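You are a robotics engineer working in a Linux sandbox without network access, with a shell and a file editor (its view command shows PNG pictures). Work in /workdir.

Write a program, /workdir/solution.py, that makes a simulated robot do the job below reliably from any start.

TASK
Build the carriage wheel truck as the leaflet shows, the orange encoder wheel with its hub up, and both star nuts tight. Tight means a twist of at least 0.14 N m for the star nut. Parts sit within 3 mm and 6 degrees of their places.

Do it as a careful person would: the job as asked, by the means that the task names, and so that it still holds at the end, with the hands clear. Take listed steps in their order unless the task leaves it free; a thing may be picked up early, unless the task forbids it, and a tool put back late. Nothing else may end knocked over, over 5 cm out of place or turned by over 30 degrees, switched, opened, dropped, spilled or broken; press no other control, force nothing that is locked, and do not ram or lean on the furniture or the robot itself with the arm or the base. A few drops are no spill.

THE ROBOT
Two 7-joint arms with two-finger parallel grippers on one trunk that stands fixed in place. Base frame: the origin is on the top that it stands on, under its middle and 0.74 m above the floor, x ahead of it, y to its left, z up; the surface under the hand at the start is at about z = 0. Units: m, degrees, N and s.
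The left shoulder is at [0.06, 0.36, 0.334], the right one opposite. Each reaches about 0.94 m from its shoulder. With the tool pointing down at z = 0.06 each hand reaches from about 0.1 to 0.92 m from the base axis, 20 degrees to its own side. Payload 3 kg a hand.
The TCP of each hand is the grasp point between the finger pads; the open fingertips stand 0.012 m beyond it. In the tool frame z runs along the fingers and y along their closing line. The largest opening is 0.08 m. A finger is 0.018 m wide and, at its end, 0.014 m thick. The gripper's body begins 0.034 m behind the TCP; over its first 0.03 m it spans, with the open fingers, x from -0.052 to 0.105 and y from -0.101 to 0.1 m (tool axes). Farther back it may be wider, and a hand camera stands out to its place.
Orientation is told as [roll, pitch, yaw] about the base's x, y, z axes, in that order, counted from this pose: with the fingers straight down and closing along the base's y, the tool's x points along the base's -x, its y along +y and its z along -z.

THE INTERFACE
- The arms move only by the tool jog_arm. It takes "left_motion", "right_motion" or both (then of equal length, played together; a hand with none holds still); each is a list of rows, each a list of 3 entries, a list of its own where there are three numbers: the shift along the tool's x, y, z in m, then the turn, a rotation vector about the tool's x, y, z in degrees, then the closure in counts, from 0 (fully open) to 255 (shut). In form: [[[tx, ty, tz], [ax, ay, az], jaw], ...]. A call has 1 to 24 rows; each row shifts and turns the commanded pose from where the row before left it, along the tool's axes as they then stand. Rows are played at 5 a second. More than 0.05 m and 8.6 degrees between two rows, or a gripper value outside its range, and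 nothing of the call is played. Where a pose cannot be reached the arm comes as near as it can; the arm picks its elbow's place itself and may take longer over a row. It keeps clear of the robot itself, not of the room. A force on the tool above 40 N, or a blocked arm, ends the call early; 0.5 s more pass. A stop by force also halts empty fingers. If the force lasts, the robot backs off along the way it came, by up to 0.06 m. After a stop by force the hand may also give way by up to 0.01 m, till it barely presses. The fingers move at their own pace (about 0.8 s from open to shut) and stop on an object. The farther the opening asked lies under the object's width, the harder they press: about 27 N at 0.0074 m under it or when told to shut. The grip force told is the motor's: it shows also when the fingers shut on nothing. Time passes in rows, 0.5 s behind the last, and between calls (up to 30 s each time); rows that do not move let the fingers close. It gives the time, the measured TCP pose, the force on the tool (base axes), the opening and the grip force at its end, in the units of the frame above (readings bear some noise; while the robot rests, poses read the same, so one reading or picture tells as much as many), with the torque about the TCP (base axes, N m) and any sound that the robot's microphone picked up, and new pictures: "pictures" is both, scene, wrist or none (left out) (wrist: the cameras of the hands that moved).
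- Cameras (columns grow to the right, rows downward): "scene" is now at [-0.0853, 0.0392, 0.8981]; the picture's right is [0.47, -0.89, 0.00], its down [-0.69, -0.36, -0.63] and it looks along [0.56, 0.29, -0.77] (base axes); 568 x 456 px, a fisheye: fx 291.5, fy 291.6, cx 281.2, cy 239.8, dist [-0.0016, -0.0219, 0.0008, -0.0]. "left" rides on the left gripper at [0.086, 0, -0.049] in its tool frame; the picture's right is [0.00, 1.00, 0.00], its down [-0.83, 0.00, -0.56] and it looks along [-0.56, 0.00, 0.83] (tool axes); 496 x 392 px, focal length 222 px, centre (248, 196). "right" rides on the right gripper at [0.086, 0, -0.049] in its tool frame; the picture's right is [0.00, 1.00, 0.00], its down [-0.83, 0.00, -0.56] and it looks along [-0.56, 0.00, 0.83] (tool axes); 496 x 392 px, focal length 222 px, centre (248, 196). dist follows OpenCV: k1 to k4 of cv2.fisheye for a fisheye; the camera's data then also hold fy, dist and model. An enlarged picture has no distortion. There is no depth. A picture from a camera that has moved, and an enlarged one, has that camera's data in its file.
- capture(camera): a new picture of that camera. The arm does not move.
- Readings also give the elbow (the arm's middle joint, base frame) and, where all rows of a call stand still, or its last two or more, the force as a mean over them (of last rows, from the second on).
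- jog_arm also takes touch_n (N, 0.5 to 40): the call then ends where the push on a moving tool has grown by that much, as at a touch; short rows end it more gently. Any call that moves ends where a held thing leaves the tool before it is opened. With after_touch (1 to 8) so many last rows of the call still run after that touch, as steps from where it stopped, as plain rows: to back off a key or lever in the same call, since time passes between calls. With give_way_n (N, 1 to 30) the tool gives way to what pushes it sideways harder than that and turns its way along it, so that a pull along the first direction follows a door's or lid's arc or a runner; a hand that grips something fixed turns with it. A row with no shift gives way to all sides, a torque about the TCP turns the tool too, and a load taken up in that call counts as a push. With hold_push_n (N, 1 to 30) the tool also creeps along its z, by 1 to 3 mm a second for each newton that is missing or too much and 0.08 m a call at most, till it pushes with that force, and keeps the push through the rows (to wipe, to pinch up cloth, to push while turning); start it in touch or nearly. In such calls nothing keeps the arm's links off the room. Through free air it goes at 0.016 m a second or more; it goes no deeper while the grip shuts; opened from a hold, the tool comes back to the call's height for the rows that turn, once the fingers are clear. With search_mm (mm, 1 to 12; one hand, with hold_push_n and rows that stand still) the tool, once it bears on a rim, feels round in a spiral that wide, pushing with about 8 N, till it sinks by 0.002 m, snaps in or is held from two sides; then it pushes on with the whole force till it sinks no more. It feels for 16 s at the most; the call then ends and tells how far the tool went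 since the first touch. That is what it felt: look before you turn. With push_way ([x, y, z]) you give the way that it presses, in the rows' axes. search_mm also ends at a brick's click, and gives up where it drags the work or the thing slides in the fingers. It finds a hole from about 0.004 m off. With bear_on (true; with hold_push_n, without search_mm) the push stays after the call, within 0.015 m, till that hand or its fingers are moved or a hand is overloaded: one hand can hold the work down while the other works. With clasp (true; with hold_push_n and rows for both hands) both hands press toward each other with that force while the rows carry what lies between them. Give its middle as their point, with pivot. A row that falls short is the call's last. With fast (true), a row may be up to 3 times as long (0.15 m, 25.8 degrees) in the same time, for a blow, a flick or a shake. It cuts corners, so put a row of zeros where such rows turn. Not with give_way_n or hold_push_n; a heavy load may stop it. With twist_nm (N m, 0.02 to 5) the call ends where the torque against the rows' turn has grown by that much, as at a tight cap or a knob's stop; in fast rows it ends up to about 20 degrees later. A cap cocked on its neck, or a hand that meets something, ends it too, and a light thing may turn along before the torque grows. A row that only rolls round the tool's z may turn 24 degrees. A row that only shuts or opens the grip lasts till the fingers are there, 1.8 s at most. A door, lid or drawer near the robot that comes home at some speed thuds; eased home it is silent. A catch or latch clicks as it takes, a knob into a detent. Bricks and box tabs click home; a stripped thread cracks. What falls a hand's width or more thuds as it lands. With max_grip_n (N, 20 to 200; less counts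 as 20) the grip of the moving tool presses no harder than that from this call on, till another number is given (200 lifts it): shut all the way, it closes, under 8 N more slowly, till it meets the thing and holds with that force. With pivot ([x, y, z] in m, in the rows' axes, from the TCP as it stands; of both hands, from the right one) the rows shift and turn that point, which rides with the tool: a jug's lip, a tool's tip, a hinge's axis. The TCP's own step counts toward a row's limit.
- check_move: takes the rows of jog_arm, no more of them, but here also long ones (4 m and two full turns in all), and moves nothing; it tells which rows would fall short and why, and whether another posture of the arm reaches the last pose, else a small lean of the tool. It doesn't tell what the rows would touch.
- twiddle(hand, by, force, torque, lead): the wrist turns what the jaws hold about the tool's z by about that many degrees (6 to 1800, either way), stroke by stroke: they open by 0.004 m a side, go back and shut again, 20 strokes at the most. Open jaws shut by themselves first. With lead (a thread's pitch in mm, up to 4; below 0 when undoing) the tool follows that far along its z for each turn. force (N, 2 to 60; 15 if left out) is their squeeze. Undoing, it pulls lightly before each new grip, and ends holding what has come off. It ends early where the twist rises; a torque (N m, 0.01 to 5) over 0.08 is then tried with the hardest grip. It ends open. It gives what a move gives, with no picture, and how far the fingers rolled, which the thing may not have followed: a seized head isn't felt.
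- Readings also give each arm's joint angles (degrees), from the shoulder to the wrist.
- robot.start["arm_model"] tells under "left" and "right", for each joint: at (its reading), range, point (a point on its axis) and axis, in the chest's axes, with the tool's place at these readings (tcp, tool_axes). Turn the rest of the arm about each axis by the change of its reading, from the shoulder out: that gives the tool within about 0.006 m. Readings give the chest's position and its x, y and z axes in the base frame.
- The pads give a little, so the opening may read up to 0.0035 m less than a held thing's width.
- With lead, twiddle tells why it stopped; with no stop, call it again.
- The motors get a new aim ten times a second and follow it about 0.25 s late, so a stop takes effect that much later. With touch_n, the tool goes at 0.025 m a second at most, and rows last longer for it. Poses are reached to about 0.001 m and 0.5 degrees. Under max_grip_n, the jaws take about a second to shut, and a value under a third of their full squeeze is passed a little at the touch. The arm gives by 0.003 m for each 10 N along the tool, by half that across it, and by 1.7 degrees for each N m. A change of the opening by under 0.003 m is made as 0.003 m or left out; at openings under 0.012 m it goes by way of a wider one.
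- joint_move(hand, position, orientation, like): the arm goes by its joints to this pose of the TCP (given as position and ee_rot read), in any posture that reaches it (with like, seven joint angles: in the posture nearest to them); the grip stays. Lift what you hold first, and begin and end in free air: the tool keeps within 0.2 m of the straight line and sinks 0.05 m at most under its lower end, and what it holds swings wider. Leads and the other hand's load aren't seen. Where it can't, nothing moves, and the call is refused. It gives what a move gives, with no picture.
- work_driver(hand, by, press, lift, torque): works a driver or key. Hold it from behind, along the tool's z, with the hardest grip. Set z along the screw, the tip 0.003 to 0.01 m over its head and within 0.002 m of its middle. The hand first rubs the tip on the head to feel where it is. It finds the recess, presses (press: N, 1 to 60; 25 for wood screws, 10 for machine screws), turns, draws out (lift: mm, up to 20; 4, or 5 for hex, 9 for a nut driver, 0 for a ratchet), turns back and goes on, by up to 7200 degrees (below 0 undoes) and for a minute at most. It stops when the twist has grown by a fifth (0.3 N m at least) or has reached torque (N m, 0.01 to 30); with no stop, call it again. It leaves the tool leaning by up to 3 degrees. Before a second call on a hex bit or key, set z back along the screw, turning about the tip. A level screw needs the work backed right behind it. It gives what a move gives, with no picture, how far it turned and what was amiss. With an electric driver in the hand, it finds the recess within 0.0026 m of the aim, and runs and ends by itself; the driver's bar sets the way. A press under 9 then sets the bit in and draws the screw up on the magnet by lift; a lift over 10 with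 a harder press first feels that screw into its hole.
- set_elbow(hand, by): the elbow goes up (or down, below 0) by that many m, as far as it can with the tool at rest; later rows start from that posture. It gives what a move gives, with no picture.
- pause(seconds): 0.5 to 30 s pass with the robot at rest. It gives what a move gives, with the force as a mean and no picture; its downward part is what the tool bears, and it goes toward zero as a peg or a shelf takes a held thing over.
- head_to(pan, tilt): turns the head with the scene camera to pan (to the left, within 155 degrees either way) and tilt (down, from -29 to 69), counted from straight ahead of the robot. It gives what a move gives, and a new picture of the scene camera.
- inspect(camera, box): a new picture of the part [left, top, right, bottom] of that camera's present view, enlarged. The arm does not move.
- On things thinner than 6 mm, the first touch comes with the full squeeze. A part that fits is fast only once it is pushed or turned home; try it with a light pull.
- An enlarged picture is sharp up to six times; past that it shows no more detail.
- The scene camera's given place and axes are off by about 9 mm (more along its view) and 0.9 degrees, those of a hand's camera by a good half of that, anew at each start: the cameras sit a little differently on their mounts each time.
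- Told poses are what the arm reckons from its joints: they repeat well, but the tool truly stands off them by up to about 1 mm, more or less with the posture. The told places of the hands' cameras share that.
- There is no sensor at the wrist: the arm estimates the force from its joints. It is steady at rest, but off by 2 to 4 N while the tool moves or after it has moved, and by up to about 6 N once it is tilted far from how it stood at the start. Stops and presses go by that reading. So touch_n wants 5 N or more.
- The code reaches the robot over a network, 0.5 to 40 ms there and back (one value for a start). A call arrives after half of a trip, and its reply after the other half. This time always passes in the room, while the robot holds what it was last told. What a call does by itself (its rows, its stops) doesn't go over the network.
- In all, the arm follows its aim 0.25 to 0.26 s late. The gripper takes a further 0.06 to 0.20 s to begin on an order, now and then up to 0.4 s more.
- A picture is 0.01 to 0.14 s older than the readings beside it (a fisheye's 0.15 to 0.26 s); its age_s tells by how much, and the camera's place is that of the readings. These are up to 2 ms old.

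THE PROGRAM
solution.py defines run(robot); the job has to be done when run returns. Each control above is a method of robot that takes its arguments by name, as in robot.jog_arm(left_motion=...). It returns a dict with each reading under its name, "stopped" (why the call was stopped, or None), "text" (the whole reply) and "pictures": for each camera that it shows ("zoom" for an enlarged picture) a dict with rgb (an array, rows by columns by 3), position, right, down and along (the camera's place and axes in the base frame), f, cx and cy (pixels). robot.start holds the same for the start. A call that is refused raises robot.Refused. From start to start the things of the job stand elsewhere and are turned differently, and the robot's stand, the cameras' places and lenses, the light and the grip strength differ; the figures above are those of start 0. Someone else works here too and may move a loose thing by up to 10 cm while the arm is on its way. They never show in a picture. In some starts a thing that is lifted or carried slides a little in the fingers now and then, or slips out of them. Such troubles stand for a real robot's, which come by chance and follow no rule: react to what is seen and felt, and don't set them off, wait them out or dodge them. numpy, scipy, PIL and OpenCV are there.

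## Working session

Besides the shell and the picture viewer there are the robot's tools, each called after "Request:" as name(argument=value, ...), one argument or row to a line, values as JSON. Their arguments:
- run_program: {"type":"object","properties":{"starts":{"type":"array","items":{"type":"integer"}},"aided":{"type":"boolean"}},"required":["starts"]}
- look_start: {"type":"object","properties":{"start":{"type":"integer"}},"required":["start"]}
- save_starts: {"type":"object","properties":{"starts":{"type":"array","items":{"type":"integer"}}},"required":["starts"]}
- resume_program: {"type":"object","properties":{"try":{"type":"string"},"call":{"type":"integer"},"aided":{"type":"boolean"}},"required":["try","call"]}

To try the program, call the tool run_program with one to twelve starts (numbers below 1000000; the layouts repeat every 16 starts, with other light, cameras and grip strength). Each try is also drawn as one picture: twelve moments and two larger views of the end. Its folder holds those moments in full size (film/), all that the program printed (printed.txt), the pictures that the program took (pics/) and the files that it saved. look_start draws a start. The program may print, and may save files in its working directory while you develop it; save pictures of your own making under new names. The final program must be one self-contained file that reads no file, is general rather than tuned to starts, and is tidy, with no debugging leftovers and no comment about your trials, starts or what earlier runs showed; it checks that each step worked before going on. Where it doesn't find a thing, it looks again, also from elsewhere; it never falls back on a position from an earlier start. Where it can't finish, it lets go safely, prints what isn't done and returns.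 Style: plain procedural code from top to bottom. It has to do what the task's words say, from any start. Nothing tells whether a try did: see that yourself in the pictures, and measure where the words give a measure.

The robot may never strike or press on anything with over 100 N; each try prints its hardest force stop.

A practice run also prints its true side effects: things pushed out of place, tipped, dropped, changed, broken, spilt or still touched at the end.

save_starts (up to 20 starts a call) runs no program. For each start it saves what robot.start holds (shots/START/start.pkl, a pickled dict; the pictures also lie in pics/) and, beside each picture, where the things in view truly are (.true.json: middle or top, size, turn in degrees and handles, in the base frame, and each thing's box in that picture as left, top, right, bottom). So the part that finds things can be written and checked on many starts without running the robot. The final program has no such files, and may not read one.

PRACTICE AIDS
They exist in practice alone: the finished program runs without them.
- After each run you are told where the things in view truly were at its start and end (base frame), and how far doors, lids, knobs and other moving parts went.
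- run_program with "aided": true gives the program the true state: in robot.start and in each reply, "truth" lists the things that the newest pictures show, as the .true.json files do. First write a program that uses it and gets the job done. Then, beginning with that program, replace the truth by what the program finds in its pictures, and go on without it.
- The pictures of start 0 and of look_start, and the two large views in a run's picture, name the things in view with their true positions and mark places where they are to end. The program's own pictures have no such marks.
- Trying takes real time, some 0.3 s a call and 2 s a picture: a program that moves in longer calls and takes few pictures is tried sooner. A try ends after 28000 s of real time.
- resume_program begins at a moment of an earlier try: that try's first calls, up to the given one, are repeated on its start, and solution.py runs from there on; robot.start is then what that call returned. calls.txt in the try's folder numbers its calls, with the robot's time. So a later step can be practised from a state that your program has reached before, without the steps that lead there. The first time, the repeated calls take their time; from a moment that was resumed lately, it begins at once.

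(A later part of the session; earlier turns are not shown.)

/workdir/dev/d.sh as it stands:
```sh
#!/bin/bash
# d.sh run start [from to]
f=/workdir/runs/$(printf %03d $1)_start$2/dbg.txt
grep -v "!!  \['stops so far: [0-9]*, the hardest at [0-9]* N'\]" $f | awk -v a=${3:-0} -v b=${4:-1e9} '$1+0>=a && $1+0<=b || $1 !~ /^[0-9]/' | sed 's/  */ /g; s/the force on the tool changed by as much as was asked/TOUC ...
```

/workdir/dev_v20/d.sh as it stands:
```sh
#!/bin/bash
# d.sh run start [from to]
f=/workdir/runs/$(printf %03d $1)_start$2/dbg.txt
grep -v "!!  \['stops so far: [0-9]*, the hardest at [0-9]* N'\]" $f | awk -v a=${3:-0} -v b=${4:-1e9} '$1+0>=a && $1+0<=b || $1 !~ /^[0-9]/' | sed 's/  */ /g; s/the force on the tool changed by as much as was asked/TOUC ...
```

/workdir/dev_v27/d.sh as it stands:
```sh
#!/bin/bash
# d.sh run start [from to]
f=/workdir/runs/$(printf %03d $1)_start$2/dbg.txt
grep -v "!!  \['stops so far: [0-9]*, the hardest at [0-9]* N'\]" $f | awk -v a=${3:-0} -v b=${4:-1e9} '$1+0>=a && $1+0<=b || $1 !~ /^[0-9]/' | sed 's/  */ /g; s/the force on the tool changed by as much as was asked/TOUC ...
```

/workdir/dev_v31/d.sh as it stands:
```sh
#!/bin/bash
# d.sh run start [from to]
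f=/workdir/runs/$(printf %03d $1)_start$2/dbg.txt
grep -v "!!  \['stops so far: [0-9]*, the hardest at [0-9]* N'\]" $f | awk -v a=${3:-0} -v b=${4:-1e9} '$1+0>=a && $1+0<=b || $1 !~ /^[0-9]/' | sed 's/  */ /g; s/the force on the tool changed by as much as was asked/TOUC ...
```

```bash
cd /workdir/dev; F='grep -v "look_about\|calibrated\|aim"'; W=230 ./d.sh 34 48 758 852 | grep -v "look_about\|calibrated\|aim" | head -40; echo; W=230 ./d.sh 34 53 61 106 | grep -v "look_about\|calibrated\|aim"; echo; W=230 ./d.sh 34 55 612 692 | grep -v "look_about\|calibrated\|aim"; W=260 ./d.sh 34 48 615 627 | tail -4
```

```text
 760.0 #757 find_lost ('spacer', -1)
 760.0 #757 look_down right
 762.3 #759 goto right [289.9 -239.9 220.0 y57.6 l15.0] of 69 checks 233 elbows [[-9, 46, 61], [-15, -13, 41]]
 763.3 #762 stock 100 enc(343,-152)1.7 whe(300,-131)2.9 nut(196,-164)2.2 spa(147,60)3.8 spa(294,-197)3.2 whe(462,-53)1.0 whe(60,-275)1.0 whe(26,-281)1.0 whe(409,-522)1.0
 763.3 #762 look_down right
 766.3 #764 goto right [289.9 -239.9 220.0 y27.6 l15.0] of 69 checks 234 elbows [[-9, 46, 61], [-13, -12, 44]]
 767.3 #767 stock 102 enc(341,-150)1.7 whe(301,-132)3.5 nut(194,-164)2.0 spa(293,-196)2.9 whe(392,-530)1.0
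 767.3 #767 survey
 775.6 #777 stock 102 enc(341,-153)1.8 whe(300,-139)4.3 whe(410,120)3.8 nut(191,-163)2.4 nut(190,237)2.3 spa(307,472)3.5 spa(290,-197)3.2 spa(141,69)2.7 bar(443,-18)2.2 whe(1,-287)1.0 whe(54,-275)1.0 whe(380,89)1.0 whe(74,-332)1.0
 775.6 #777 study ('spacer', '')
 786.4 #780 goto left [307.0 472.0 150.0 y-5.6 l15.0] of 70 checks 236 elbows [[-1, 45, 64], [13, -26, 64]]
 787.4 #782 fits spacer [307. 472. 0.] v103 0.91 0.87 0.88 0.71 0.45 [(array([305., 465., 9.]), array([ 0.93, -0.36, -0. ]))]
 787.4 #782 studied spacer [305.18 465.04 -0.11] up [0. 0. 1.] False v103 0.91 0.87 0.88 0.71 0.45
 787.4 #782 study ('spacer', '')
 802.1 #788 goto right [290.0 -197.0 150.0 y95.3 l0.0] of 71 checks 238 elbows [[-9, 47, 60], [-16, -20, 52]]
 803.1 #790 fits spacer [ 290. -197. 0.] v104 0.89 0.89 0.89 0.89 0.34 [(array([ 294., -196., 9.]), array([ 0.49, -0.87, 0. ]))]
 803.1 #790 studied spacer [ 294.77 -195.14 -0.05] up [0. 0. 1.] False v104 0.89 0.89 0.89 0.89 0.34
 803.1 #790 study ('spacer', '')
 810.1 #796 goto right [141.0 69.0 150.0 y109.3 l0.0] of 84 checks 241 elbows [[-9, 47, 60], [-6, -25, 62]]
 811.1 #798 fits spacer [141. 69. 0.] v105 0.76 0.76 0.76 0.34 0.58 [(array([145., 69., 9.]), array([-0.14, 0.99, -0. ]))]
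 811.1 #798 studied spacer [144.68 69.12 0.51] up [ 0. -0. 1.] False v105 0.76 0.76 0.76 0.34 0.58
 811.1 #798 survey
 819.4 #808 stock 105 enc(341,-152)1.7 whe(302,-141)4.3 whe(409,121)3.9 nut(188,-161)2.5 nut(190,238)2.4 nut(-16,-515)1.0 spa(307,472)3.5 spa(290,-197)3.2 spa(141,69)2.7 bar(443,-18)2.2 whe(1,-287)1.1 whe(54,-276)1.0 whe(402,-556)
 819.4 #808 study ('spacer', '')
 830.2 #811 goto left [307.0 472.0 150.0 y24.4 l15.0] of 70 checks 243 elbows [[-1, 45, 64], [6, -31, 66]]
 831.2 #813 fits spacer [307. 472. 0.] v106 0.94 0.91 0.91 0.72 0.44 [(array([305., 464., 9.]), array([ 0.94, 0.33, -0. ]))]
 831.2 #813 studied spacer [305.28 464.55 -0.22] up [0. 0. 1.] False v106 0.94 0.91 0.91 0.72 0.44
 831.2 #813 study ('spacer', '')
 845.5 #819 goto right [290.0 -197.0 150.0 y95.3 l15.0] of 71 checks 245 elbows [[-9, 47, 60], [-7, -27, 62]]
 846.5 #821 fits spacer [ 290. -197. 0.] v107 0.78 0.79 0.79 0.79 0.54 [(array([ 294., -195., 9.]), array([-0.17, 0.99, -0. ]))]
 846.5 #821 studied spacer [ 294.72 -194.94 -0.12] up [0. 0. 1.] False v107 0.78 0.79 0.79 0.79 0.54
 846.5 #821 study ('spacer', '')
 849.9 #823 goto right [141.0 69.0 150.0 y79.3 l0.0] of 84 checks 246 elbows [[-9, 47, 60], [-6, -25, 62]]
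 850.9 #825 fits spacer [141. 69. 0.] v108 0.93 0.93 0.93 0.93 0.69 [(array([143., 69., 9.]), array([-0.33, 0.94, -0. ]))]
 850.9 #825 studied spacer [144.35 69.25 -0.2 ] up [0. 0. 1.] False v108 0.93 0.93 0.93 0.93 0.69
 850.9 #828 >>> RIGHTED [(305, 464, 0), (294, -194, 0), (144, 69, 0)] [(145, 70, 5, 0), (295, -195, 5, 0), (306, 465, 5, 0), (513, 182, 8, 90)]
 850.9 #828 recover

 62.9 #74 find_lost ('encoder', 0)
 62.9 #74 look_down right
 65.3 #77 goto right [199.9 271.1 220.0 y47.5 l15.0] of 49 checks 23 elbows [[-4, 39, 64], [23, -16, 52]]
 66.3 #80 stock 9 enc(165,320)1.7 whe(499,133)1.2 nut(297,252)2.8 spa(349,167)3.6 spa(441,527)1.2
 66.3 #80 study ('encoder', '')
 84.0 #91 goto left [165.0 320.1 300.0 y-50.8 l30.0] of 22 checks 25 elbows [[-16, 51, 53], [3, -32, 66]]
 85.0 #93 fits encoder [165. 320.1 0. ] v13 0.17 0.22 0.27 0.29 0.67 [(array([165., 315., 18.]), array([-0.52, 0.61, -0.6 ])), (array([164., 317., 19.]), array([ 0., -0., -1.]))]
 85.0 #93 turn_over ('encoder', '')
 96.1 #100 goto right None of 2 checks 28 elbows [[-4, 39, 64], [-6, -30, 63]]
 105.4 #107 goto left None of 2 checks 31 elbows [[0, 40, 65], [3, -32, 66]]
 105.4 #107 studied encoder [164.95 315.36 0. ] up [0. 0. 1.] False v13 0.17 0.22 0.27 0.29 0.67
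 105.4 #110 >>> RIGHTED [(164, 315, 0)] [(160, 320, 13, 125)]
 105.4 #110 pick ('nut', -1)

 614.1 #581 find_lost ('encoder', 0)
 614.1 #581 look_down left
 615.2 #583 goto left [200.6 -151.3 220.0 y-29.6 l15.0] of 84 checks 174 elbows [[13, 23, 63], [-11, -55, 54]]
 616.2 #586 stock 76 enc(233,-178)1.5 whe(457,-341)3.3 spa(144,58)3.2 spa(31,-87)3.1 bar(374,36)3.1 whe(1,-286)1.1 whe(62,-277)1.1 whe(353,-22)1.1 whe(8,-363)1.1 whe(364,14)1.0 whe(383,57)1.0
 616.2 #586 study ('encoder', '')
 630.4 #592 goto right [233.0 -178.3 150.0 y16.4 l15.0] of 66 checks 176 elbows [[-4, 39, 64], [10, -49, 63]]
 631.4 #594 fits encoder [ 233. -178.3 0. ] v77 0.16 0.18 0.14 0.20 0.19 [(array([ 228., -175., 18.]), array([-0.46, 0.65, -0.6 ])), (array([ 228., -176., 19.]), array([ 0., -0., -1.]))]
 631.4 #594 studied encoder [ 233. -178.3 0. ] up [0. 0. 1.] False v77 0.16 0.18 0.14 0.20 0.19
 631.4 #594 survey
 639.6 #604 stock 77 enc(232,-176)1.5 whe(406,442)4.3 whe(444,-329)4.0 nut(388,-140)2.8 nut(401,188)2.7 spa(322,241)3.1 spa(31,-88)2.6 spa(86,115)2.6 spa(143,58)2.5 bar(372,36)2.3 whe(5,-284)1.1 whe(39,-276)1.1 whe(376,-577)1.0 wh
 639.6 #604 study ('encoder', '')
 650.2 #607 goto right [232.0 -176.0 150.0 y106.9 l15.0] of 66 checks 178 elbows [[-4, 39, 64], [13, -50, 62]]
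 651.2 #609 fits encoder [ 232. -176. 0.] v78 0.13 0.26 0.23 0.21 0.30 [(array([ 229., -177., 18.]), array([ 0.64, -0.48, -0.6 ])), (array([ 229., -177., 19.]), array([ 0., 0., -1.]))]
 651.2 #609 turn_over ('encoder', '')
 659.3 #615 goto right [229.5 -176.7 17.9 y-37.1 l50.0] of 14 checks 182 elbows [[-4, 39, 64], [15, -42, 64]]
 666.5 #621 put_down right
 670.1 #623 goto right [270.0 -180.0 22.6 y-49.4 l-27.0] of 9 checks 184 elbows [[-4, 39, 64], [-20, -23, 48]]
 673.1 #625 !! ['row 7 (right hand): TOUCH'] [('[269.5 -179.6 19.4 y-49.1 l-26.9]', 0.0361, [-0.4, -1.2, 1.6])]
 673.1 #625 let_go right
 675.2 #628 look_down right
 682.8 #633 goto right [270.0 -180.0 300.0 y145.6 l15.0] of 73 checks 187 elbows [[-4, 39, 64], [-21, -35, 52]]
 683.9 #636 stock 80 enc(270,-175)1.5 nut(392,-144)2.2 spa(33,-87)2.4 bar(373,36)2.4 whe(351,-26)1.2 whe(428,-331)1.1 whe(289,-38)1.1 whe(365,15)1.1 whe(195,116)1.0 whe(258,-50)1.0 whe(32,-277)1.0 whe(567,-48)1.0 whe(197,36)1.0 wh
 683.9 #636 studied encoder [ 229.49 -176.7 0. ] up [0. 0. 1.] False v80 
 683.9 #636 study ('encoder', '')
 689.9 #638 goto right [270.0 -175.0 150.0 y11.4 l0.0] of 71 checks 188 elbows [[-4, 39, 64], [-18, -22, 50]]
 690.9 #640 fits encoder [ 270. -175. 0.] v81 0.37 0.82 0.82 0.51 0.42 [(array([ 269., -175., 18.]), array([ 0.77, -0.21, -0.6 ])), (array([ 268., -175., 19.]), array([-0., 0., -1.]))]
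 690.9 #640 studied encoder [ 267.9 -175.2 13.79] up [ 0.01 -0. 1. ] True v81 0.37 0.82 0.82 0.51 0.42
 690.9 #643 >>> RIGHTED [(267, -175, 13)] [(269, -175, 13, 180)]
 690.9 #643 pick ('spacer', -1)
 617.1 #584 held True [-0.19 -0.1 24.75] lean 0.1 skew 0.00 w 0.0151 v79 sh 0.99
 626.4 #596 !! ["right hand out of reach, approached as far as the arm can: row 7 (row 7: the arm would meet the robot's body; short by 0.0 m and 4.0 degrees)"] [('[290.2 299.9 159.6 y221.0 l48.1]', 0.0151, [-3.3, 0.6, 1.4])]
 626.4 #596 >>> Trouble: the arm fell short.
 626.4 #596 recover
```

```bash
cd /workdir/dev; ls; wc -l p*.py; cat mkd.sh
```

```text
a1.py
a2.py
a3.py
a4.py
base.py
d.sh
e1.py
e2.py
e3.py
e30.py
e31.py
e32.py
e4.py
e5.py
e6.py
e7.py
e8.py
e9.py
ed.py
eng.py
ev1.py
f1.py
f2.py
f3.py
f4.py
g1.py
g2.py
g3.py
gw.py
layouts.json
lm.py
mk.sh
mkd.sh
mont.py
mounts.pkl
mounts2.pkl
ortho0.py
ov.py
p1_head.py
p2_geom.py
p3_fit.py
p3m_models.py
p4_find.py
p5_arm.py
p6_plan.py
p7_look.py
p8_job.py
pf.py
prod.py
sh1.py
t1.py
t2.py
t3.py
t4.py
t5.py
t6.py
t7.py
t8.py
t_f.py
t_h.py
t_lean.py
t_n.py
t_plan.py
t_rim.py
t_st.py
t_st2.py
t_v.py
t_w.py
x_arm.py
x_drop.py
x_drop2.py
x_drop3.py
x_e1.py
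x_exp.py
x_log.py
x_par.py
x_res.py
x_run.py
    11 p1_head.py
    58 p2_geom.py
   146 p3_fit.py
   126 p3m_models.py
   126 p4_find.py
   236 p5_arm.py
   186 p6_plan.py
   279 p7_look.py
   618 p8_job.py
    32 pf.py
  1786 prod.py
  3604 total
#!/bin/bash
cd /workdir/dev; cat p1_head.py p2_geom.py p3_fit.py p3m_models.py p4_find.py p5_arm.py p6_plan.py p7_look.py p8_job.py > prod.py; cat prod.py x_log.py "$@" > ../solution.py; python3 -m pyflakes prod.py 2>/dev/null; python3 -c "import ast;ast.parse(open('/workdir/solution.py').read())"; wc -l prod.py
```

```bash
cd /workdir/dev; cat p1_head.py p2_geom.py p3_fit.py
```

```text
"""Builds the carriage wheel truck.

The head camera finds the parts. The hand cameras, calibrated on their own finger
pads, measure each part on the table and again in the grip, and measure the plate
just before a part goes onto a stud. Lengths are in m, angles in degrees.
"""
import cv2
import numpy as np
from scipy.ndimage import gaussian_filter1d
from scipy.spatial.transform import Rotation

# ---------------------------------------------------------------- geometry

UP = np.array([0.0, 0.0, 1.0])
TOOL_DOWN = np.diag([-1.0, 1.0, -1.0])


def turn(vector):
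    """Rotation matrix of a rotation vector in degrees."""
    return cv2.Rodrigues(np.radians(np.asarray(vector, float)))[0]


def turn_vector(matrix):
    return Rotation.from_matrix(matrix).as_rotvec(degrees=True)


def tool_axes(yaw, lean=0.0):
    """Tool pointing down; a lean raises its camera side."""
    return turn([0, 0, yaw]) @ turn([0, lean, 0]) @ TOOL_DOWN


def bearing(v):
    return np.degrees(np.arctan2(v[1], v[0]))


def wrap(angle, period=360.0):
    return (angle + period / 2) % period - period / 2


def at(xy, z):
    return np.array([xy[0], xy[1], z])


def apart(a, b):
    """Distance as seen from above."""
    return np.hypot(a[0] - b[0], a[1] - b[1])


def box_corners(half_x, half_y, z0, z1):
    return np.array([[a * half_x, b * half_y, z] for a in (-1, 1) for b in (-1, 1) for z in (z0, z1)])


def project(view, points):
    """Pixels of points in a view: a picture with its camera's place and axes."""
    d = (np.asarray(points, float) - view["place"]) @ view["axes"]
    if "dist" in view:
        r = np.maximum(np.hypot(d[..., 0], d[..., 1]), 1e-9)
        angle = np.arctan2(r, d[..., 2])
        scale = angle * (1 + sum(k * angle ** (2 * i + 2) for i, k in enumerate(view["dist"]))) / r
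    else:
        scale = 1 / np.maximum(d[..., 2], 1e-3)
    return np.stack([view["cx"] + view["f"] * d[..., 0] * scale, view["cy"] + view["f"] * d[..., 1] * scale], -1)


def inside(view, pixels, margin):
    height, width = view["rgb"].shape[:2]
    return ((pixels > margin) & (pixels < np.array([width, height]) - margin)).all(-1)


# ---------------------------------------------------------------- fitting edge models to pictures
# A model is a list of edges. An edge has sample points, its direction there, the way in which
# its colour channel falls off, and the channel's name ("any" is a step in lightness either way).

def channel(rgb, name):
    """A colour channel, measured against the brightness round about."""
    r, g, b = np.moveaxis(rgb.astype(np.float32), -1, 0)
    light = (r + g + b) / 3
    value = {"green": (g - r) / 2, "warm": (r - b) / 2, "dark": -light}.get(name, light)
    return value / (cv2.GaussianBlur(light, (0, 0), 20) + 12)


def line_edge(a, b, outward, colour, count):
    a, b = np.array(a, float), np.array(b, float)
    points = a + np.linspace(0, 1, count)[:, None] * (b - a)
    return points, np.tile(b - a, (count, 1)), np.tile(np.array(outward, float), (count, 1)), colour


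def arc_edge(radius, z, colour, start=0.0, span=360.0, count=40, centre=(0.0, 0.0)):
    angle = np.radians(start + span * (np.arange(count) + 0.5) / count)
    out = np.stack([np.cos(angle), np.sin(angle), 0 * angle], 1)
    return at(centre, z) + radius * out, np.cross(UP, out), out, colour


def rim_edge(eye, radius, z, chamfer, colour, span=150.0, count=36):
    """The outline of a chamfered cylinder: the far side of its top, or at z = 0 the near side of its foot."""
    way = 1 if z > 0 else -1
    points, tangents, out, _ = arc_edge(radius, z, colour, bearing(-way * eye) - span / 2, span, count)
    facing = ((eye - points) * (out + way * UP)).sum(1) > 0
    return points - chamfer * np.where((facing == (way > 0))[:, None], way * UP, out), tangents, out, colour


def strongest_step(image, pixels, normals, reach, either_way):
    """Offset and size of the steepest fall of an image along each normal."""
    s = np.arange(-reach - 3, reach + 3.01, 0.5)
    along = normals[:, ::-1] * [-1, 1]
    profile = 0
    for k in range(-2, 3):
        grid = ((pixels + k * along - 0.5)[:, None] + s[:, None] * normals[:, None]).astype(np.float32)
        profile = profile + cv2.remap(image, grid[..., 0], grid[..., 1], cv2.INTER_LINEAR,
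                                      borderMode=cv2.BORDER_REPLICATE) / 5
    fall = -gaussian_filter1d(profile, 1.6, axis=1, order=1)
    fall = np.abs(fall) if either_way else fall
    i = fall[:, 6:-6].argmax(1) + 6
    a, b, c = (fall[np.arange(len(i)), i + k] for k in (-1, 0, 1))
    offset = s[i] + 0.5 * np.clip(0.5 * (a - c) / np.minimum(a - 2 * b + c, -1e-9), -1, 1)
    return offset, 2 * b * ((b >= a) & (b >= c))


def drawn_edges(view, model, place, axes):
    """Each edge of a placed model in a view: its visible points, their pixels and normals, its channel."""
    for points, tangents, outward, colour in model((view["place"] - place) @ axes):
        world = points @ axes.T + place
        pixels = project(view, world)
        tangent = project(view, world + 1e-3 * tangents @ axes.T) - pixels
        normals = tangent[:, ::-1] * [1, -1] / np.linalg.norm(tangent, axis=1, keepdims=True).clip(1e-12)
        normals *= np.sign(((project(view, world + 1e-5 * outward @ axes.T) - pixels) * normals).sum(1))[:, None]
        seen = inside(view, pixels, 5) & ~hidden_by_fingers(view, world)
        if seen.any():
            if colour not in view:
                view[colour] = channel(view["rgb"], colour)
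            yield points[seen], pixels[seen], normals[seen], colour


def match_edges(view, model, place, axes, reach):
    """Pairs a placed model's points with edge pixels. Also tells how many points were sought."""
    found, sought = [(np.zeros((0, 3)), np.zeros((0, 2)), np.zeros((0, 2)))], 0
    for points, pixels, normals, colour in drawn_edges(view, model, place, axes):
        offset, size = strongest_step(view[colour], pixels, normals, reach, colour == "any")
        hits = pixels + offset[:, None] * normals
        good = (size > 0.02) & inside(view, hits, 4)
        found.append((points[good], hits[good], normals[good]))
        sought += len(points)
    return [np.vstack(column) for column in zip(*found)], sought


def edge_share(view, model, place, axes):
    """The share of a placed model's points that lie on an edge."""
    (points, hits, normals), sought = match_edges(view, model, place, axes, 3)
    misfit = ((project(view, points @ axes.T + place) - hits) * normals).sum(1)
    return (np.abs(misfit) < 1.5).sum() / max(20, sought)


def hidden_by_fingers(view, points):
    """Which points lie behind the fingers of the hand that carries the camera."""
    hidden = np.zeros(len(points), bool)
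    if "tool" in view:
        place, axes, opening = view["tool"]
        eye = (view["place"] - place) @ axes
        rays = (points - place) @ axes - eye
        for x in (0.0095, 0.003, -0.003, -0.0095):
            t = (x - eye[0]) / np.minimum(rays[:, 0], -1e-6)
            y, z = np.abs(eye[1] + t * rays[:, 1]) - opening / 2, eye[2] + t * rays[:, 2]
            splay = np.maximum(0, -0.006 - z)
            hidden |= (t < 1) & (z < 0.0125) & (y > -0.0006 + 0.6 * splay) & (y < 0.016 + splay)
    return hidden


def fit_pose(sights, place, axes, spread, reaches, centre=(0, 0, 0)):
    """Fits a rigid pose to edges in (view, model) pairs.

    spread: how far the start may be off, as a shift (m) and a turn about centre (degrees).
    reaches: the search widths in pixels, round by round.
    Returns the place, the axes and the share of the model's points that lie on an edge.
    """
    spread = np.array(spread, float)
    pivot = place + axes @ centre

    def pose(x):
        rotation = turn(x[3:] * spread[3:])
        return pivot + rotation @ (place - pivot) + x[:3] * spread[:3], rotation @ axes

    def misfit(x):
        p, a = pose(x)
        return np.concatenate([((project(view, points @ a.T + p) - hits) * normals).sum(1)
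                               for (view, _), ((points, hits, normals), _) in zip(sights, pairs)])

    x = np.zeros(6)
    for reach in reaches:
        pairs = [match_edges(view, model, *pose(x), reach) for view, model in sights]
        for scale in np.maximum(0.6, reach * np.array([0.4, 0.2, 0.1, 0.1])):
            r = misfit(x)
            slopes = np.stack([(misfit(x + 1e-3 * e) - r) / 1e-3 for e in np.eye(6)], 1)
            weight = 0.25 / (scale ** 2 + r ** 2)
            x = x - np.linalg.solve(slopes.T @ (slopes * weight[:, None]) + np.eye(6), slopes.T @ (weight * r) + x)
    share = (np.abs(misfit(x)) < 1.5).sum() / max(20, sum(sought for _, sought in pairs))
    return (*pose(x), share)


def slide_onto_edges(view, model, poses, reach):
    """Shifts each of some trial poses across a view. Returns the one with the most of the model on edges."""
    shifts = np.stack(np.meshgrid(*[np.arange(-reach, reach + 1, 2)] * 2), -1).reshape(-1, 2)
    height, width = view["rgb"].shape[:2]
    slopes, best = {}, (-np.inf, *poses[0])
    for place, axes in poses:
        score = np.zeros(len(shifts))
        for _, pixels, normals, colour in drawn_edges(view, model, place, axes):
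            if colour not in slopes:
                slopes[colour] = np.dstack(np.gradient(cv2.GaussianBlur(view[colour], (0, 0), 1.5))[::-1])
            u, v = np.moveaxis((pixels + shifts[:, None]).astype(int), -1, 0)
            fall = -(slopes[colour][v.clip(0, height - 1), u.clip(0, width - 1)] * normals).sum(-1)
            score += np.tanh((np.abs(fall) if colour == "any" else fall) / 0.05).sum(1)
        if score.max() > best[0]:
            depth = (place - view["place"]) @ view["axes"][:, 2]
            best = score.max(), place + view["axes"][:, :2] @ shifts[score.argmax()] * depth / view["f"], axes
    return best[1:]
```

```bash
cd /workdir/dev; cat p3m_models.py p4_find.py
```

```text
# ---------------------------------------------------------------- the things' shapes
# Each model gives the edges that an eye sees. A thing's origin is the middle of its underside.

def pad_model(opening):
    """The black finger pads, in the tool frame."""
    edges = []
    for side in (-1, 1):
        y = side * (opening / 2 + np.array([0.0015, 0.0065, 0.00812, 0.00945]))
        edges += [line_edge((0.0092, y[3], -0.004), (0.0092, y[3], 0.008), (0, side, 0), "dark", 12),
                  line_edge((0.00694, y[0], 0.01123), (0.00694, y[1], 0.01123), UP, "dark", 8),
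                  line_edge((-0.00766, y[0], -0.006), (-0.00766, y[1], -0.006), -UP, "dark", 8),
                  line_edge((-0.007, y[2], -0.006), (0.005, y[2], -0.006), (0, side, 0), "dark", 12)]
    return lambda eye: edges


def plate_model(ends=True, sides=True, rough=False):
    """The plate's top edges. A side face that is in view mirrors the table, so its edge is only a rough one."""
    def model(eye):
        edges = []
        for out, half, run, count in [((1, 0, 0), 0.11985, 0.036, 24)] * ends + [((0, 1, 0), 0.03985, 0.116, 48)] * sides:
            for normal in (np.array(out), -np.array(out)):
                if rough or eye @ normal < half:
                    middle, along = normal * half + 0.0125 * UP, np.cross(UP, normal) * run
                    edges.append(line_edge(middle - along, middle + along, normal, "green", count))
        return edges
    return model


def spacer_model(eye):
    """The outline and, from high up, the top's near rims, since the side may only mirror what it stands on."""
    near, slope = bearing(eye), (eye[2] - 0.01) / np.hypot(*eye[:2])
    edges = [rim_edge(eye, 0.009, z, 0.00058, "warm") for z in ((0.01, 0.0) if slope < 3 else (0.01,))]
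    if slope > 1.3:
        points, tangents, outward, _ = arc_edge(0.00525, 0.01, "warm", near - 75, 150, 24)
        edges += [(points, tangents, -outward, "warm"), arc_edge(0.009, 0.00942, "warm", near - 50, 100, 18)]
    return edges


def wheel_model(eye):
    return [arc_edge(0.0097, 0.018, "dark"), arc_edge(0.007, 0.018, "light", count=30),
            rim_edge(eye, 0.026, 0.018, 0.0009, "any", 170), rim_edge(eye, 0.026, 0.0, 0.0009, "any", 130, 26)]


def encoder_model(eye):
    """The black tyre, the hole, and the orange outline: from high up the disc's, else the hub's and the foot's."""
    near = bearing(eye)
    edges = [arc_edge(0.01846, 0.0072, "warm", near - 70, 140, 36), arc_edge(0.0195, 0.0047, "dark", near - 70, 140, 30),
             arc_edge(0.0035, 0.0243, "dark", count=24)]
    if eye[2] - 0.025 > 1.3 * np.hypot(*eye[:2]):
        return edges + [rim_edge(eye, 0.01846, 0.0111, 0.0005, "warm", 150, 30)]
    return edges + [rim_edge(eye, 0.01846, 0.0, 0.0005, "warm", 100, 24), rim_edge(eye, 0.008, 0.025, 0.0005, "warm", 120, 20)]


def bar_model(eye):
    edges = [arc_edge(radius, 0.01, "any", count=20, centre=(x, 0))
             for x, radius in ((-0.08, 0.0047), (0, 0.0037), (0.08, 0.0047))]
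    return edges + [line_edge((-0.094, y, 0.01), (0.094, y, 0.01), (0, y, 0), "any", 30) for y in (-0.013, 0.013)]


def nut_model(eye):
    """The hole, from below also the collar, and the seven-pointed star: each flank where it stands out the most."""
    edges = [arc_edge(0.0043, 0.016, "dark", count=30)]
    if eye[2] < 0:
        edges = [arc_edge(0.00515, 0.0, "dark", count=30), arc_edge(0.0092, 0.001, "light", count=30)]
    levels = ((0.0159, 0.01325, 0.0043), (0.01617, 0.0137, 0.01515), (0.01535, 0.01295, 0.016))
    for tip in np.arange(7) * STAR:
        for valley in (tip - STAR / 2, tip + STAR / 2):
            a, b = turn([0, 0, tip])[:, 0], turn([0, 0, valley])[:, 0]
            if abs(eye[2]) > 4 * np.hypot(*eye[:2]) or not 55 < abs(wrap(bearing(a + b) - bearing(eye))) < 105:
                p, q = max(((at(outer * a, z), at(inner * b, z)) for outer, inner, z in levels),
                           key=lambda ends: (sum(ends) / 2 - eye) @ (a + b) / abs(ends[0][2] - eye[2]))
                edges.append(line_edge(0.85 * p + 0.15 * q, 0.15 * p + 0.85 * q, a + b, "dark", 6))
    return edges


def outline_model(kind):
    """The rough outline of a round part from any side."""
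    drums, colour = KINDS[kind]["drums"], KINDS[kind]["colour"]

    def model(eye):
        edges, near = [], bearing(eye)
        for radius, low, high in drums:
            half = np.degrees(np.arccos(radius / max(radius, np.hypot(*eye[:2]))))
            for z, way in ((low, -1), (high, 1)):
                start, span = (near + half, 360 - 2 * half) if way * (eye[2] - z) > 0 else (near - half, 2 * half)
                points, tangents, out, _ = arc_edge(radius, z, colour, start, span, int(span * radius * 15))
                edges.append((points, tangents, out + way * UP))
            for out in (turn([0, 0, near + side])[:, 0] for side in (-half, half) if half):
                edges.append(line_edge(radius * out + low * UP, radius * out + high * UP, out, colour, 8)[:3])
        points, tangents, outward = (np.vstack(column) for column in zip(*edges))
        rays = points + np.linspace(-0.2, 0.2, 81)[:, None, None] * (points - eye)
        r, z = np.hypot(rays[..., 0], rays[..., 1]), rays[..., 2]
        free = ~np.any([(r < radius - 0.0005) & (z > low + 0.0003) & (z < high - 0.0003) for radius, low, high in drums], (0, 1))
        return [(points[free], tangents[free], outward[free], colour)]
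    return model


# half: half the length and width. width: where it is gripped. shelf: the fingertips stay above this.
# drums: radius, low and high end of its round pieces. rests: the tilts at which it may come to rest after a fall.
KINDS = {
    "spacer": dict(half=(0.009, 0.009), height=0.010, width=0.018, shelf=0.0, model=spacer_model,
                   drums=[(0.009, 0.0, 0.01)], colour="warm", rests=(90,)),
    "wheel": dict(half=(0.026, 0.026), height=0.018, width=0.052, shelf=0.0, model=wheel_model,
                  drums=[(0.0257, 0.0, 0.018)], colour="any", rests=(90,)),
    "encoder": dict(half=(0.0196, 0.0196), height=0.025, width=0.016, shelf=0.011, model=encoder_model,
                    drums=[(0.0184, 0.0, 0.011), (0.008, 0.011, 0.025)], colour="warm", rests=(127, 180)),
    "bar": dict(half=(0.098, 0.013), height=0.010, width=0.026, shelf=0.0, model=bar_model, rests=()),
    "nut": dict(half=(0.016, 0.016), height=0.016, width=0.032, shelf=0.003, model=nut_model,
                drums=[(0.015, 0.0035, 0.016), (0.0095, 0.0, 0.0035)], colour="dark", rests=(90, 180)),
}
PLATE_TOP, STUD_TOP, PIN_TOP, STUD_OFFSET, PITCH, STAR = 0.014, 0.076, 0.060, 0.08, 0.00125, 360 / 7


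def kind_corners(kind, place, axes):
    return box_corners(*KINDS[kind]["half"], 0, KINDS[kind]["height"]) @ axes.T + place


def new_part(kind, place, yaw, score):
    """studied: it is known how it lies. perched: it lies on top of something, or leans on it."""
    return dict(kind=kind, place=place, yaw=yaw, tilt=np.eye(3), score=score, studied=False, perched=False)


def part_axes(part):
    return part["tilt"] @ turn([0, 0, part["yaw"]])


# ---------------------------------------------------------------- finding things in a top view

def top_view(views, x0, x1, y0, y1):
    """Views from one place laid flat on the table, a pixel to the millimetre. Rows run along x."""
    x, y = np.meshgrid(np.arange(x0, x1, 0.001), np.arange(y0, y1, 0.001), indexing="ij")
    points = np.stack([x, y, 0 * x + 0.01], -1)
    rgb, seen = np.zeros(points.shape, np.uint8), np.zeros(x.shape, bool)
    for view in views:
        pixels = project(view, points).astype(np.float32)
        shown = inside(view, pixels, 1) & ~hidden_by_fingers(view, points.reshape(-1, 3)).reshape(x.shape)
        shown &= np.hypot(x - view["place"][0], y - view["place"][1]) < 1.5 * view["place"][2]
        rgb[shown] = cv2.remap(view["rgb"], pixels - 0.5, None, cv2.INTER_LINEAR)[shown]
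        seen |= shown
    logs = np.log(rgb.astype(np.float32) + 8)
    logs -= np.median(logs[seen], 0) if seen.any() else 0
    logs[~seen] = 0
    r, g, b = np.moveaxis(logs, -1, 0)
    return dict(corner=np.array([x0, y0]), eye=views[0]["place"], seen=seen,
                light=(r + g + b) / 3, red=r - g, yellow=g - b)


def ring_mean(image, inner, outer):
    radius = np.hypot(*np.mgrid[-outer:outer + 1, -outer:outer + 1])
    kernel = ((radius >= inner) & (radius <= outer)).astype(np.float32)
    return cv2.filter2D(image, -1, kernel / kernel.sum(), borderType=cv2.BORDER_REPLICATE)


def shifted(image, distance, angle):
    """At each pixel, the image's value that far off in that direction."""
    shift = np.array([[1, 0, -distance * np.sin(np.radians(angle))], [0, 1, -distance * np.cos(np.radians(angle))]])
    return cv2.warpAffine(image, shift, image.shape[::-1], borderMode=cv2.BORDER_REPLICATE)


def round_about(image, radius, patch=5):
    """Eight samples on a circle round each pixel, in rising order."""
    smooth = cv2.blur(image, (patch, patch))
    return np.sort([shifted(smooth, radius, angle) for angle in range(0, 360, 45)], 0)


def likeness(top, kind):
    """How much each pixel looks like the middle of a round part. 1 is just enough."""
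    light, red, yellow = top["light"], top["red"], top["yellow"]
    if kind == "encoder":
        return (ring_mean(red, 0, 16) - np.maximum(0, round_about(red, 36)[5])) / 0.4
    if kind == "wheel":
        face = round_about(light, 17, 3)[1]
        return np.minimum((face - ring_mean(light, 0, 9)) / 0.25, (face - round_about(light, 37)[5]) / 0.12)
    if kind == "nut":
        return (ring_mean(-light - np.abs(red) - np.abs(yellow), 0, 13) + round_about(light, 26)[1]) / 0.35
    brass = yellow - np.maximum(0, 1.5 * (red - 0.6 * yellow)) - np.maximum(0, -2 * red)
    return (ring_mean(brass, 0, 9) - np.maximum(0, round_about(yellow * (red > -0.15), 22)[5])) / 0.25


def find_parts(top, fallen_wheel):
    """Everything that looks like a part, each kind with the likeliest first.

    fallen_wheel: a wheel may stand on its rim, so that any small light patch counts as a doubtful one.
    """
    found, light = [], top["light"]

    def take_peaks(kind, score, radius, free, yaws=None):
        for _ in range(30):
            row, column = np.unravel_index((score * free).argmax(), score.shape)
            if score[row, column] * free[row, column] < 1:
                break
            place = at(top["corner"] + np.array([row, column]) / 1000, 0.0)
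            found.append(new_part(kind, place, 0.0 if yaws is None else yaws[row, column], score[row, column]))
            cv2.circle(free, (int(column), int(row)), radius, 0, -1)

    free = top["seen"].astype(np.float32)
    for kind, radius in (("encoder", 30), ("wheel", 34), ("nut", 24), ("spacer", 16)):
        take_peaks(kind, likeness(top, kind), radius, free)
    hole = free * cv2.dilate(round_about(light, 8, 3)[1] - ring_mean(light, 0, 3), np.ones((3, 3)))
    best, yaws = np.zeros(free.shape), np.zeros(free.shape)
    for yaw in range(180):
        three = np.minimum(hole, np.minimum(shifted(hole, 80, yaw), shifted(hole, -80, yaw))) / 0.3
        yaws[three > best] = yaw
        best = np.maximum(best, three)
    take_peaks("bar", best, 100, free.copy(), yaws)
    if fallen_wheel:
        patch = ring_mean(light, 0, 9) - round_about(light, 42)[6] + np.minimum(0, round_about(top["red"], 25)[3])
        take_peaks("wheel", 1 + 0.4 * np.tanh(patch - 0.12), 34, free)
    return found


def find_plates(top):
    """Places and yaws of green patches of the plate's size."""
    green = cv2.morphologyEx((cv2.blur(top["red"], (3, 3)) < -0.2).astype(np.uint8), cv2.MORPH_OPEN, np.ones((3, 3)))
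    green = cv2.morphologyEx(green, cv2.MORPH_CLOSE, cv2.getStructuringElement(cv2.MORPH_ELLIPSE, (41, 41)))
    found = []
    for outline in cv2.findContours(green, cv2.RETR_EXTERNAL, cv2.CHAIN_APPROX_SIMPLE)[0]:
        corners = cv2.boxPoints(cv2.minAreaRect(outline))[:, ::-1] / 1000
        short, long = sorted(np.diff(corners[:3], axis=0), key=np.linalg.norm)
        if 0.215 < np.linalg.norm(long) < 0.27 and 0.065 < np.linalg.norm(short) < 0.105:
            found.append((at(top["corner"] + corners.mean(0), 0.0), bearing(long)))
    return found


def find_leaflet(top):
    """The middle of the leaflet's lower edge and the way that it faces away: a long step up to white paper."""
    light = cv2.resize(top["light"], None, fx=0.5, fy=0.5, interpolation=cv2.INTER_AREA)
    middle = np.array(light.shape[::-1]) / 2
    best = 0.6, None
    for yaw in range(-40, 41):
        spin = cv2.getRotationMatrix2D(tuple(middle), -yaw, 1)
        level = cv2.warpAffine(light, spin, light.shape[::-1], borderMode=cv2.BORDER_REPLICATE)
        step = np.minimum(level[14:] - level[:-14], level[10:-4] - level[6:-8]) / 0.2
        score = cv2.blur(step.clip(-1, 1), (210, 1), borderType=cv2.BORDER_CONSTANT)
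        row, column = np.unravel_index(score.argmax(), score.shape)
        if score.max() > best[0]:
            pixel = cv2.invertAffineTransform(spin) @ [column, row + 7, 1]
            best = score.max(), (at(top["corner"] + pixel[::-1] / 500, 0.0), yaw)
    return best[1]


def behind_leaflet(leaflet, eye, place):
    """Whether the leaflet's face hides a place on the table from an eye."""
    if leaflet is None:
        return False
    axes = turn([0, 0, leaflet[1]]) @ turn([0, 20, 0])
    eye, place = (eye - leaflet[0]) @ axes, (place - leaflet[0]) @ axes
    if place[0] < -0.005 or eye[0] > 0:
        return False
    return abs(eye[1] + (place[1] - eye[1]) * eye[0] / (eye[0] - place[0])) < 0.225
```

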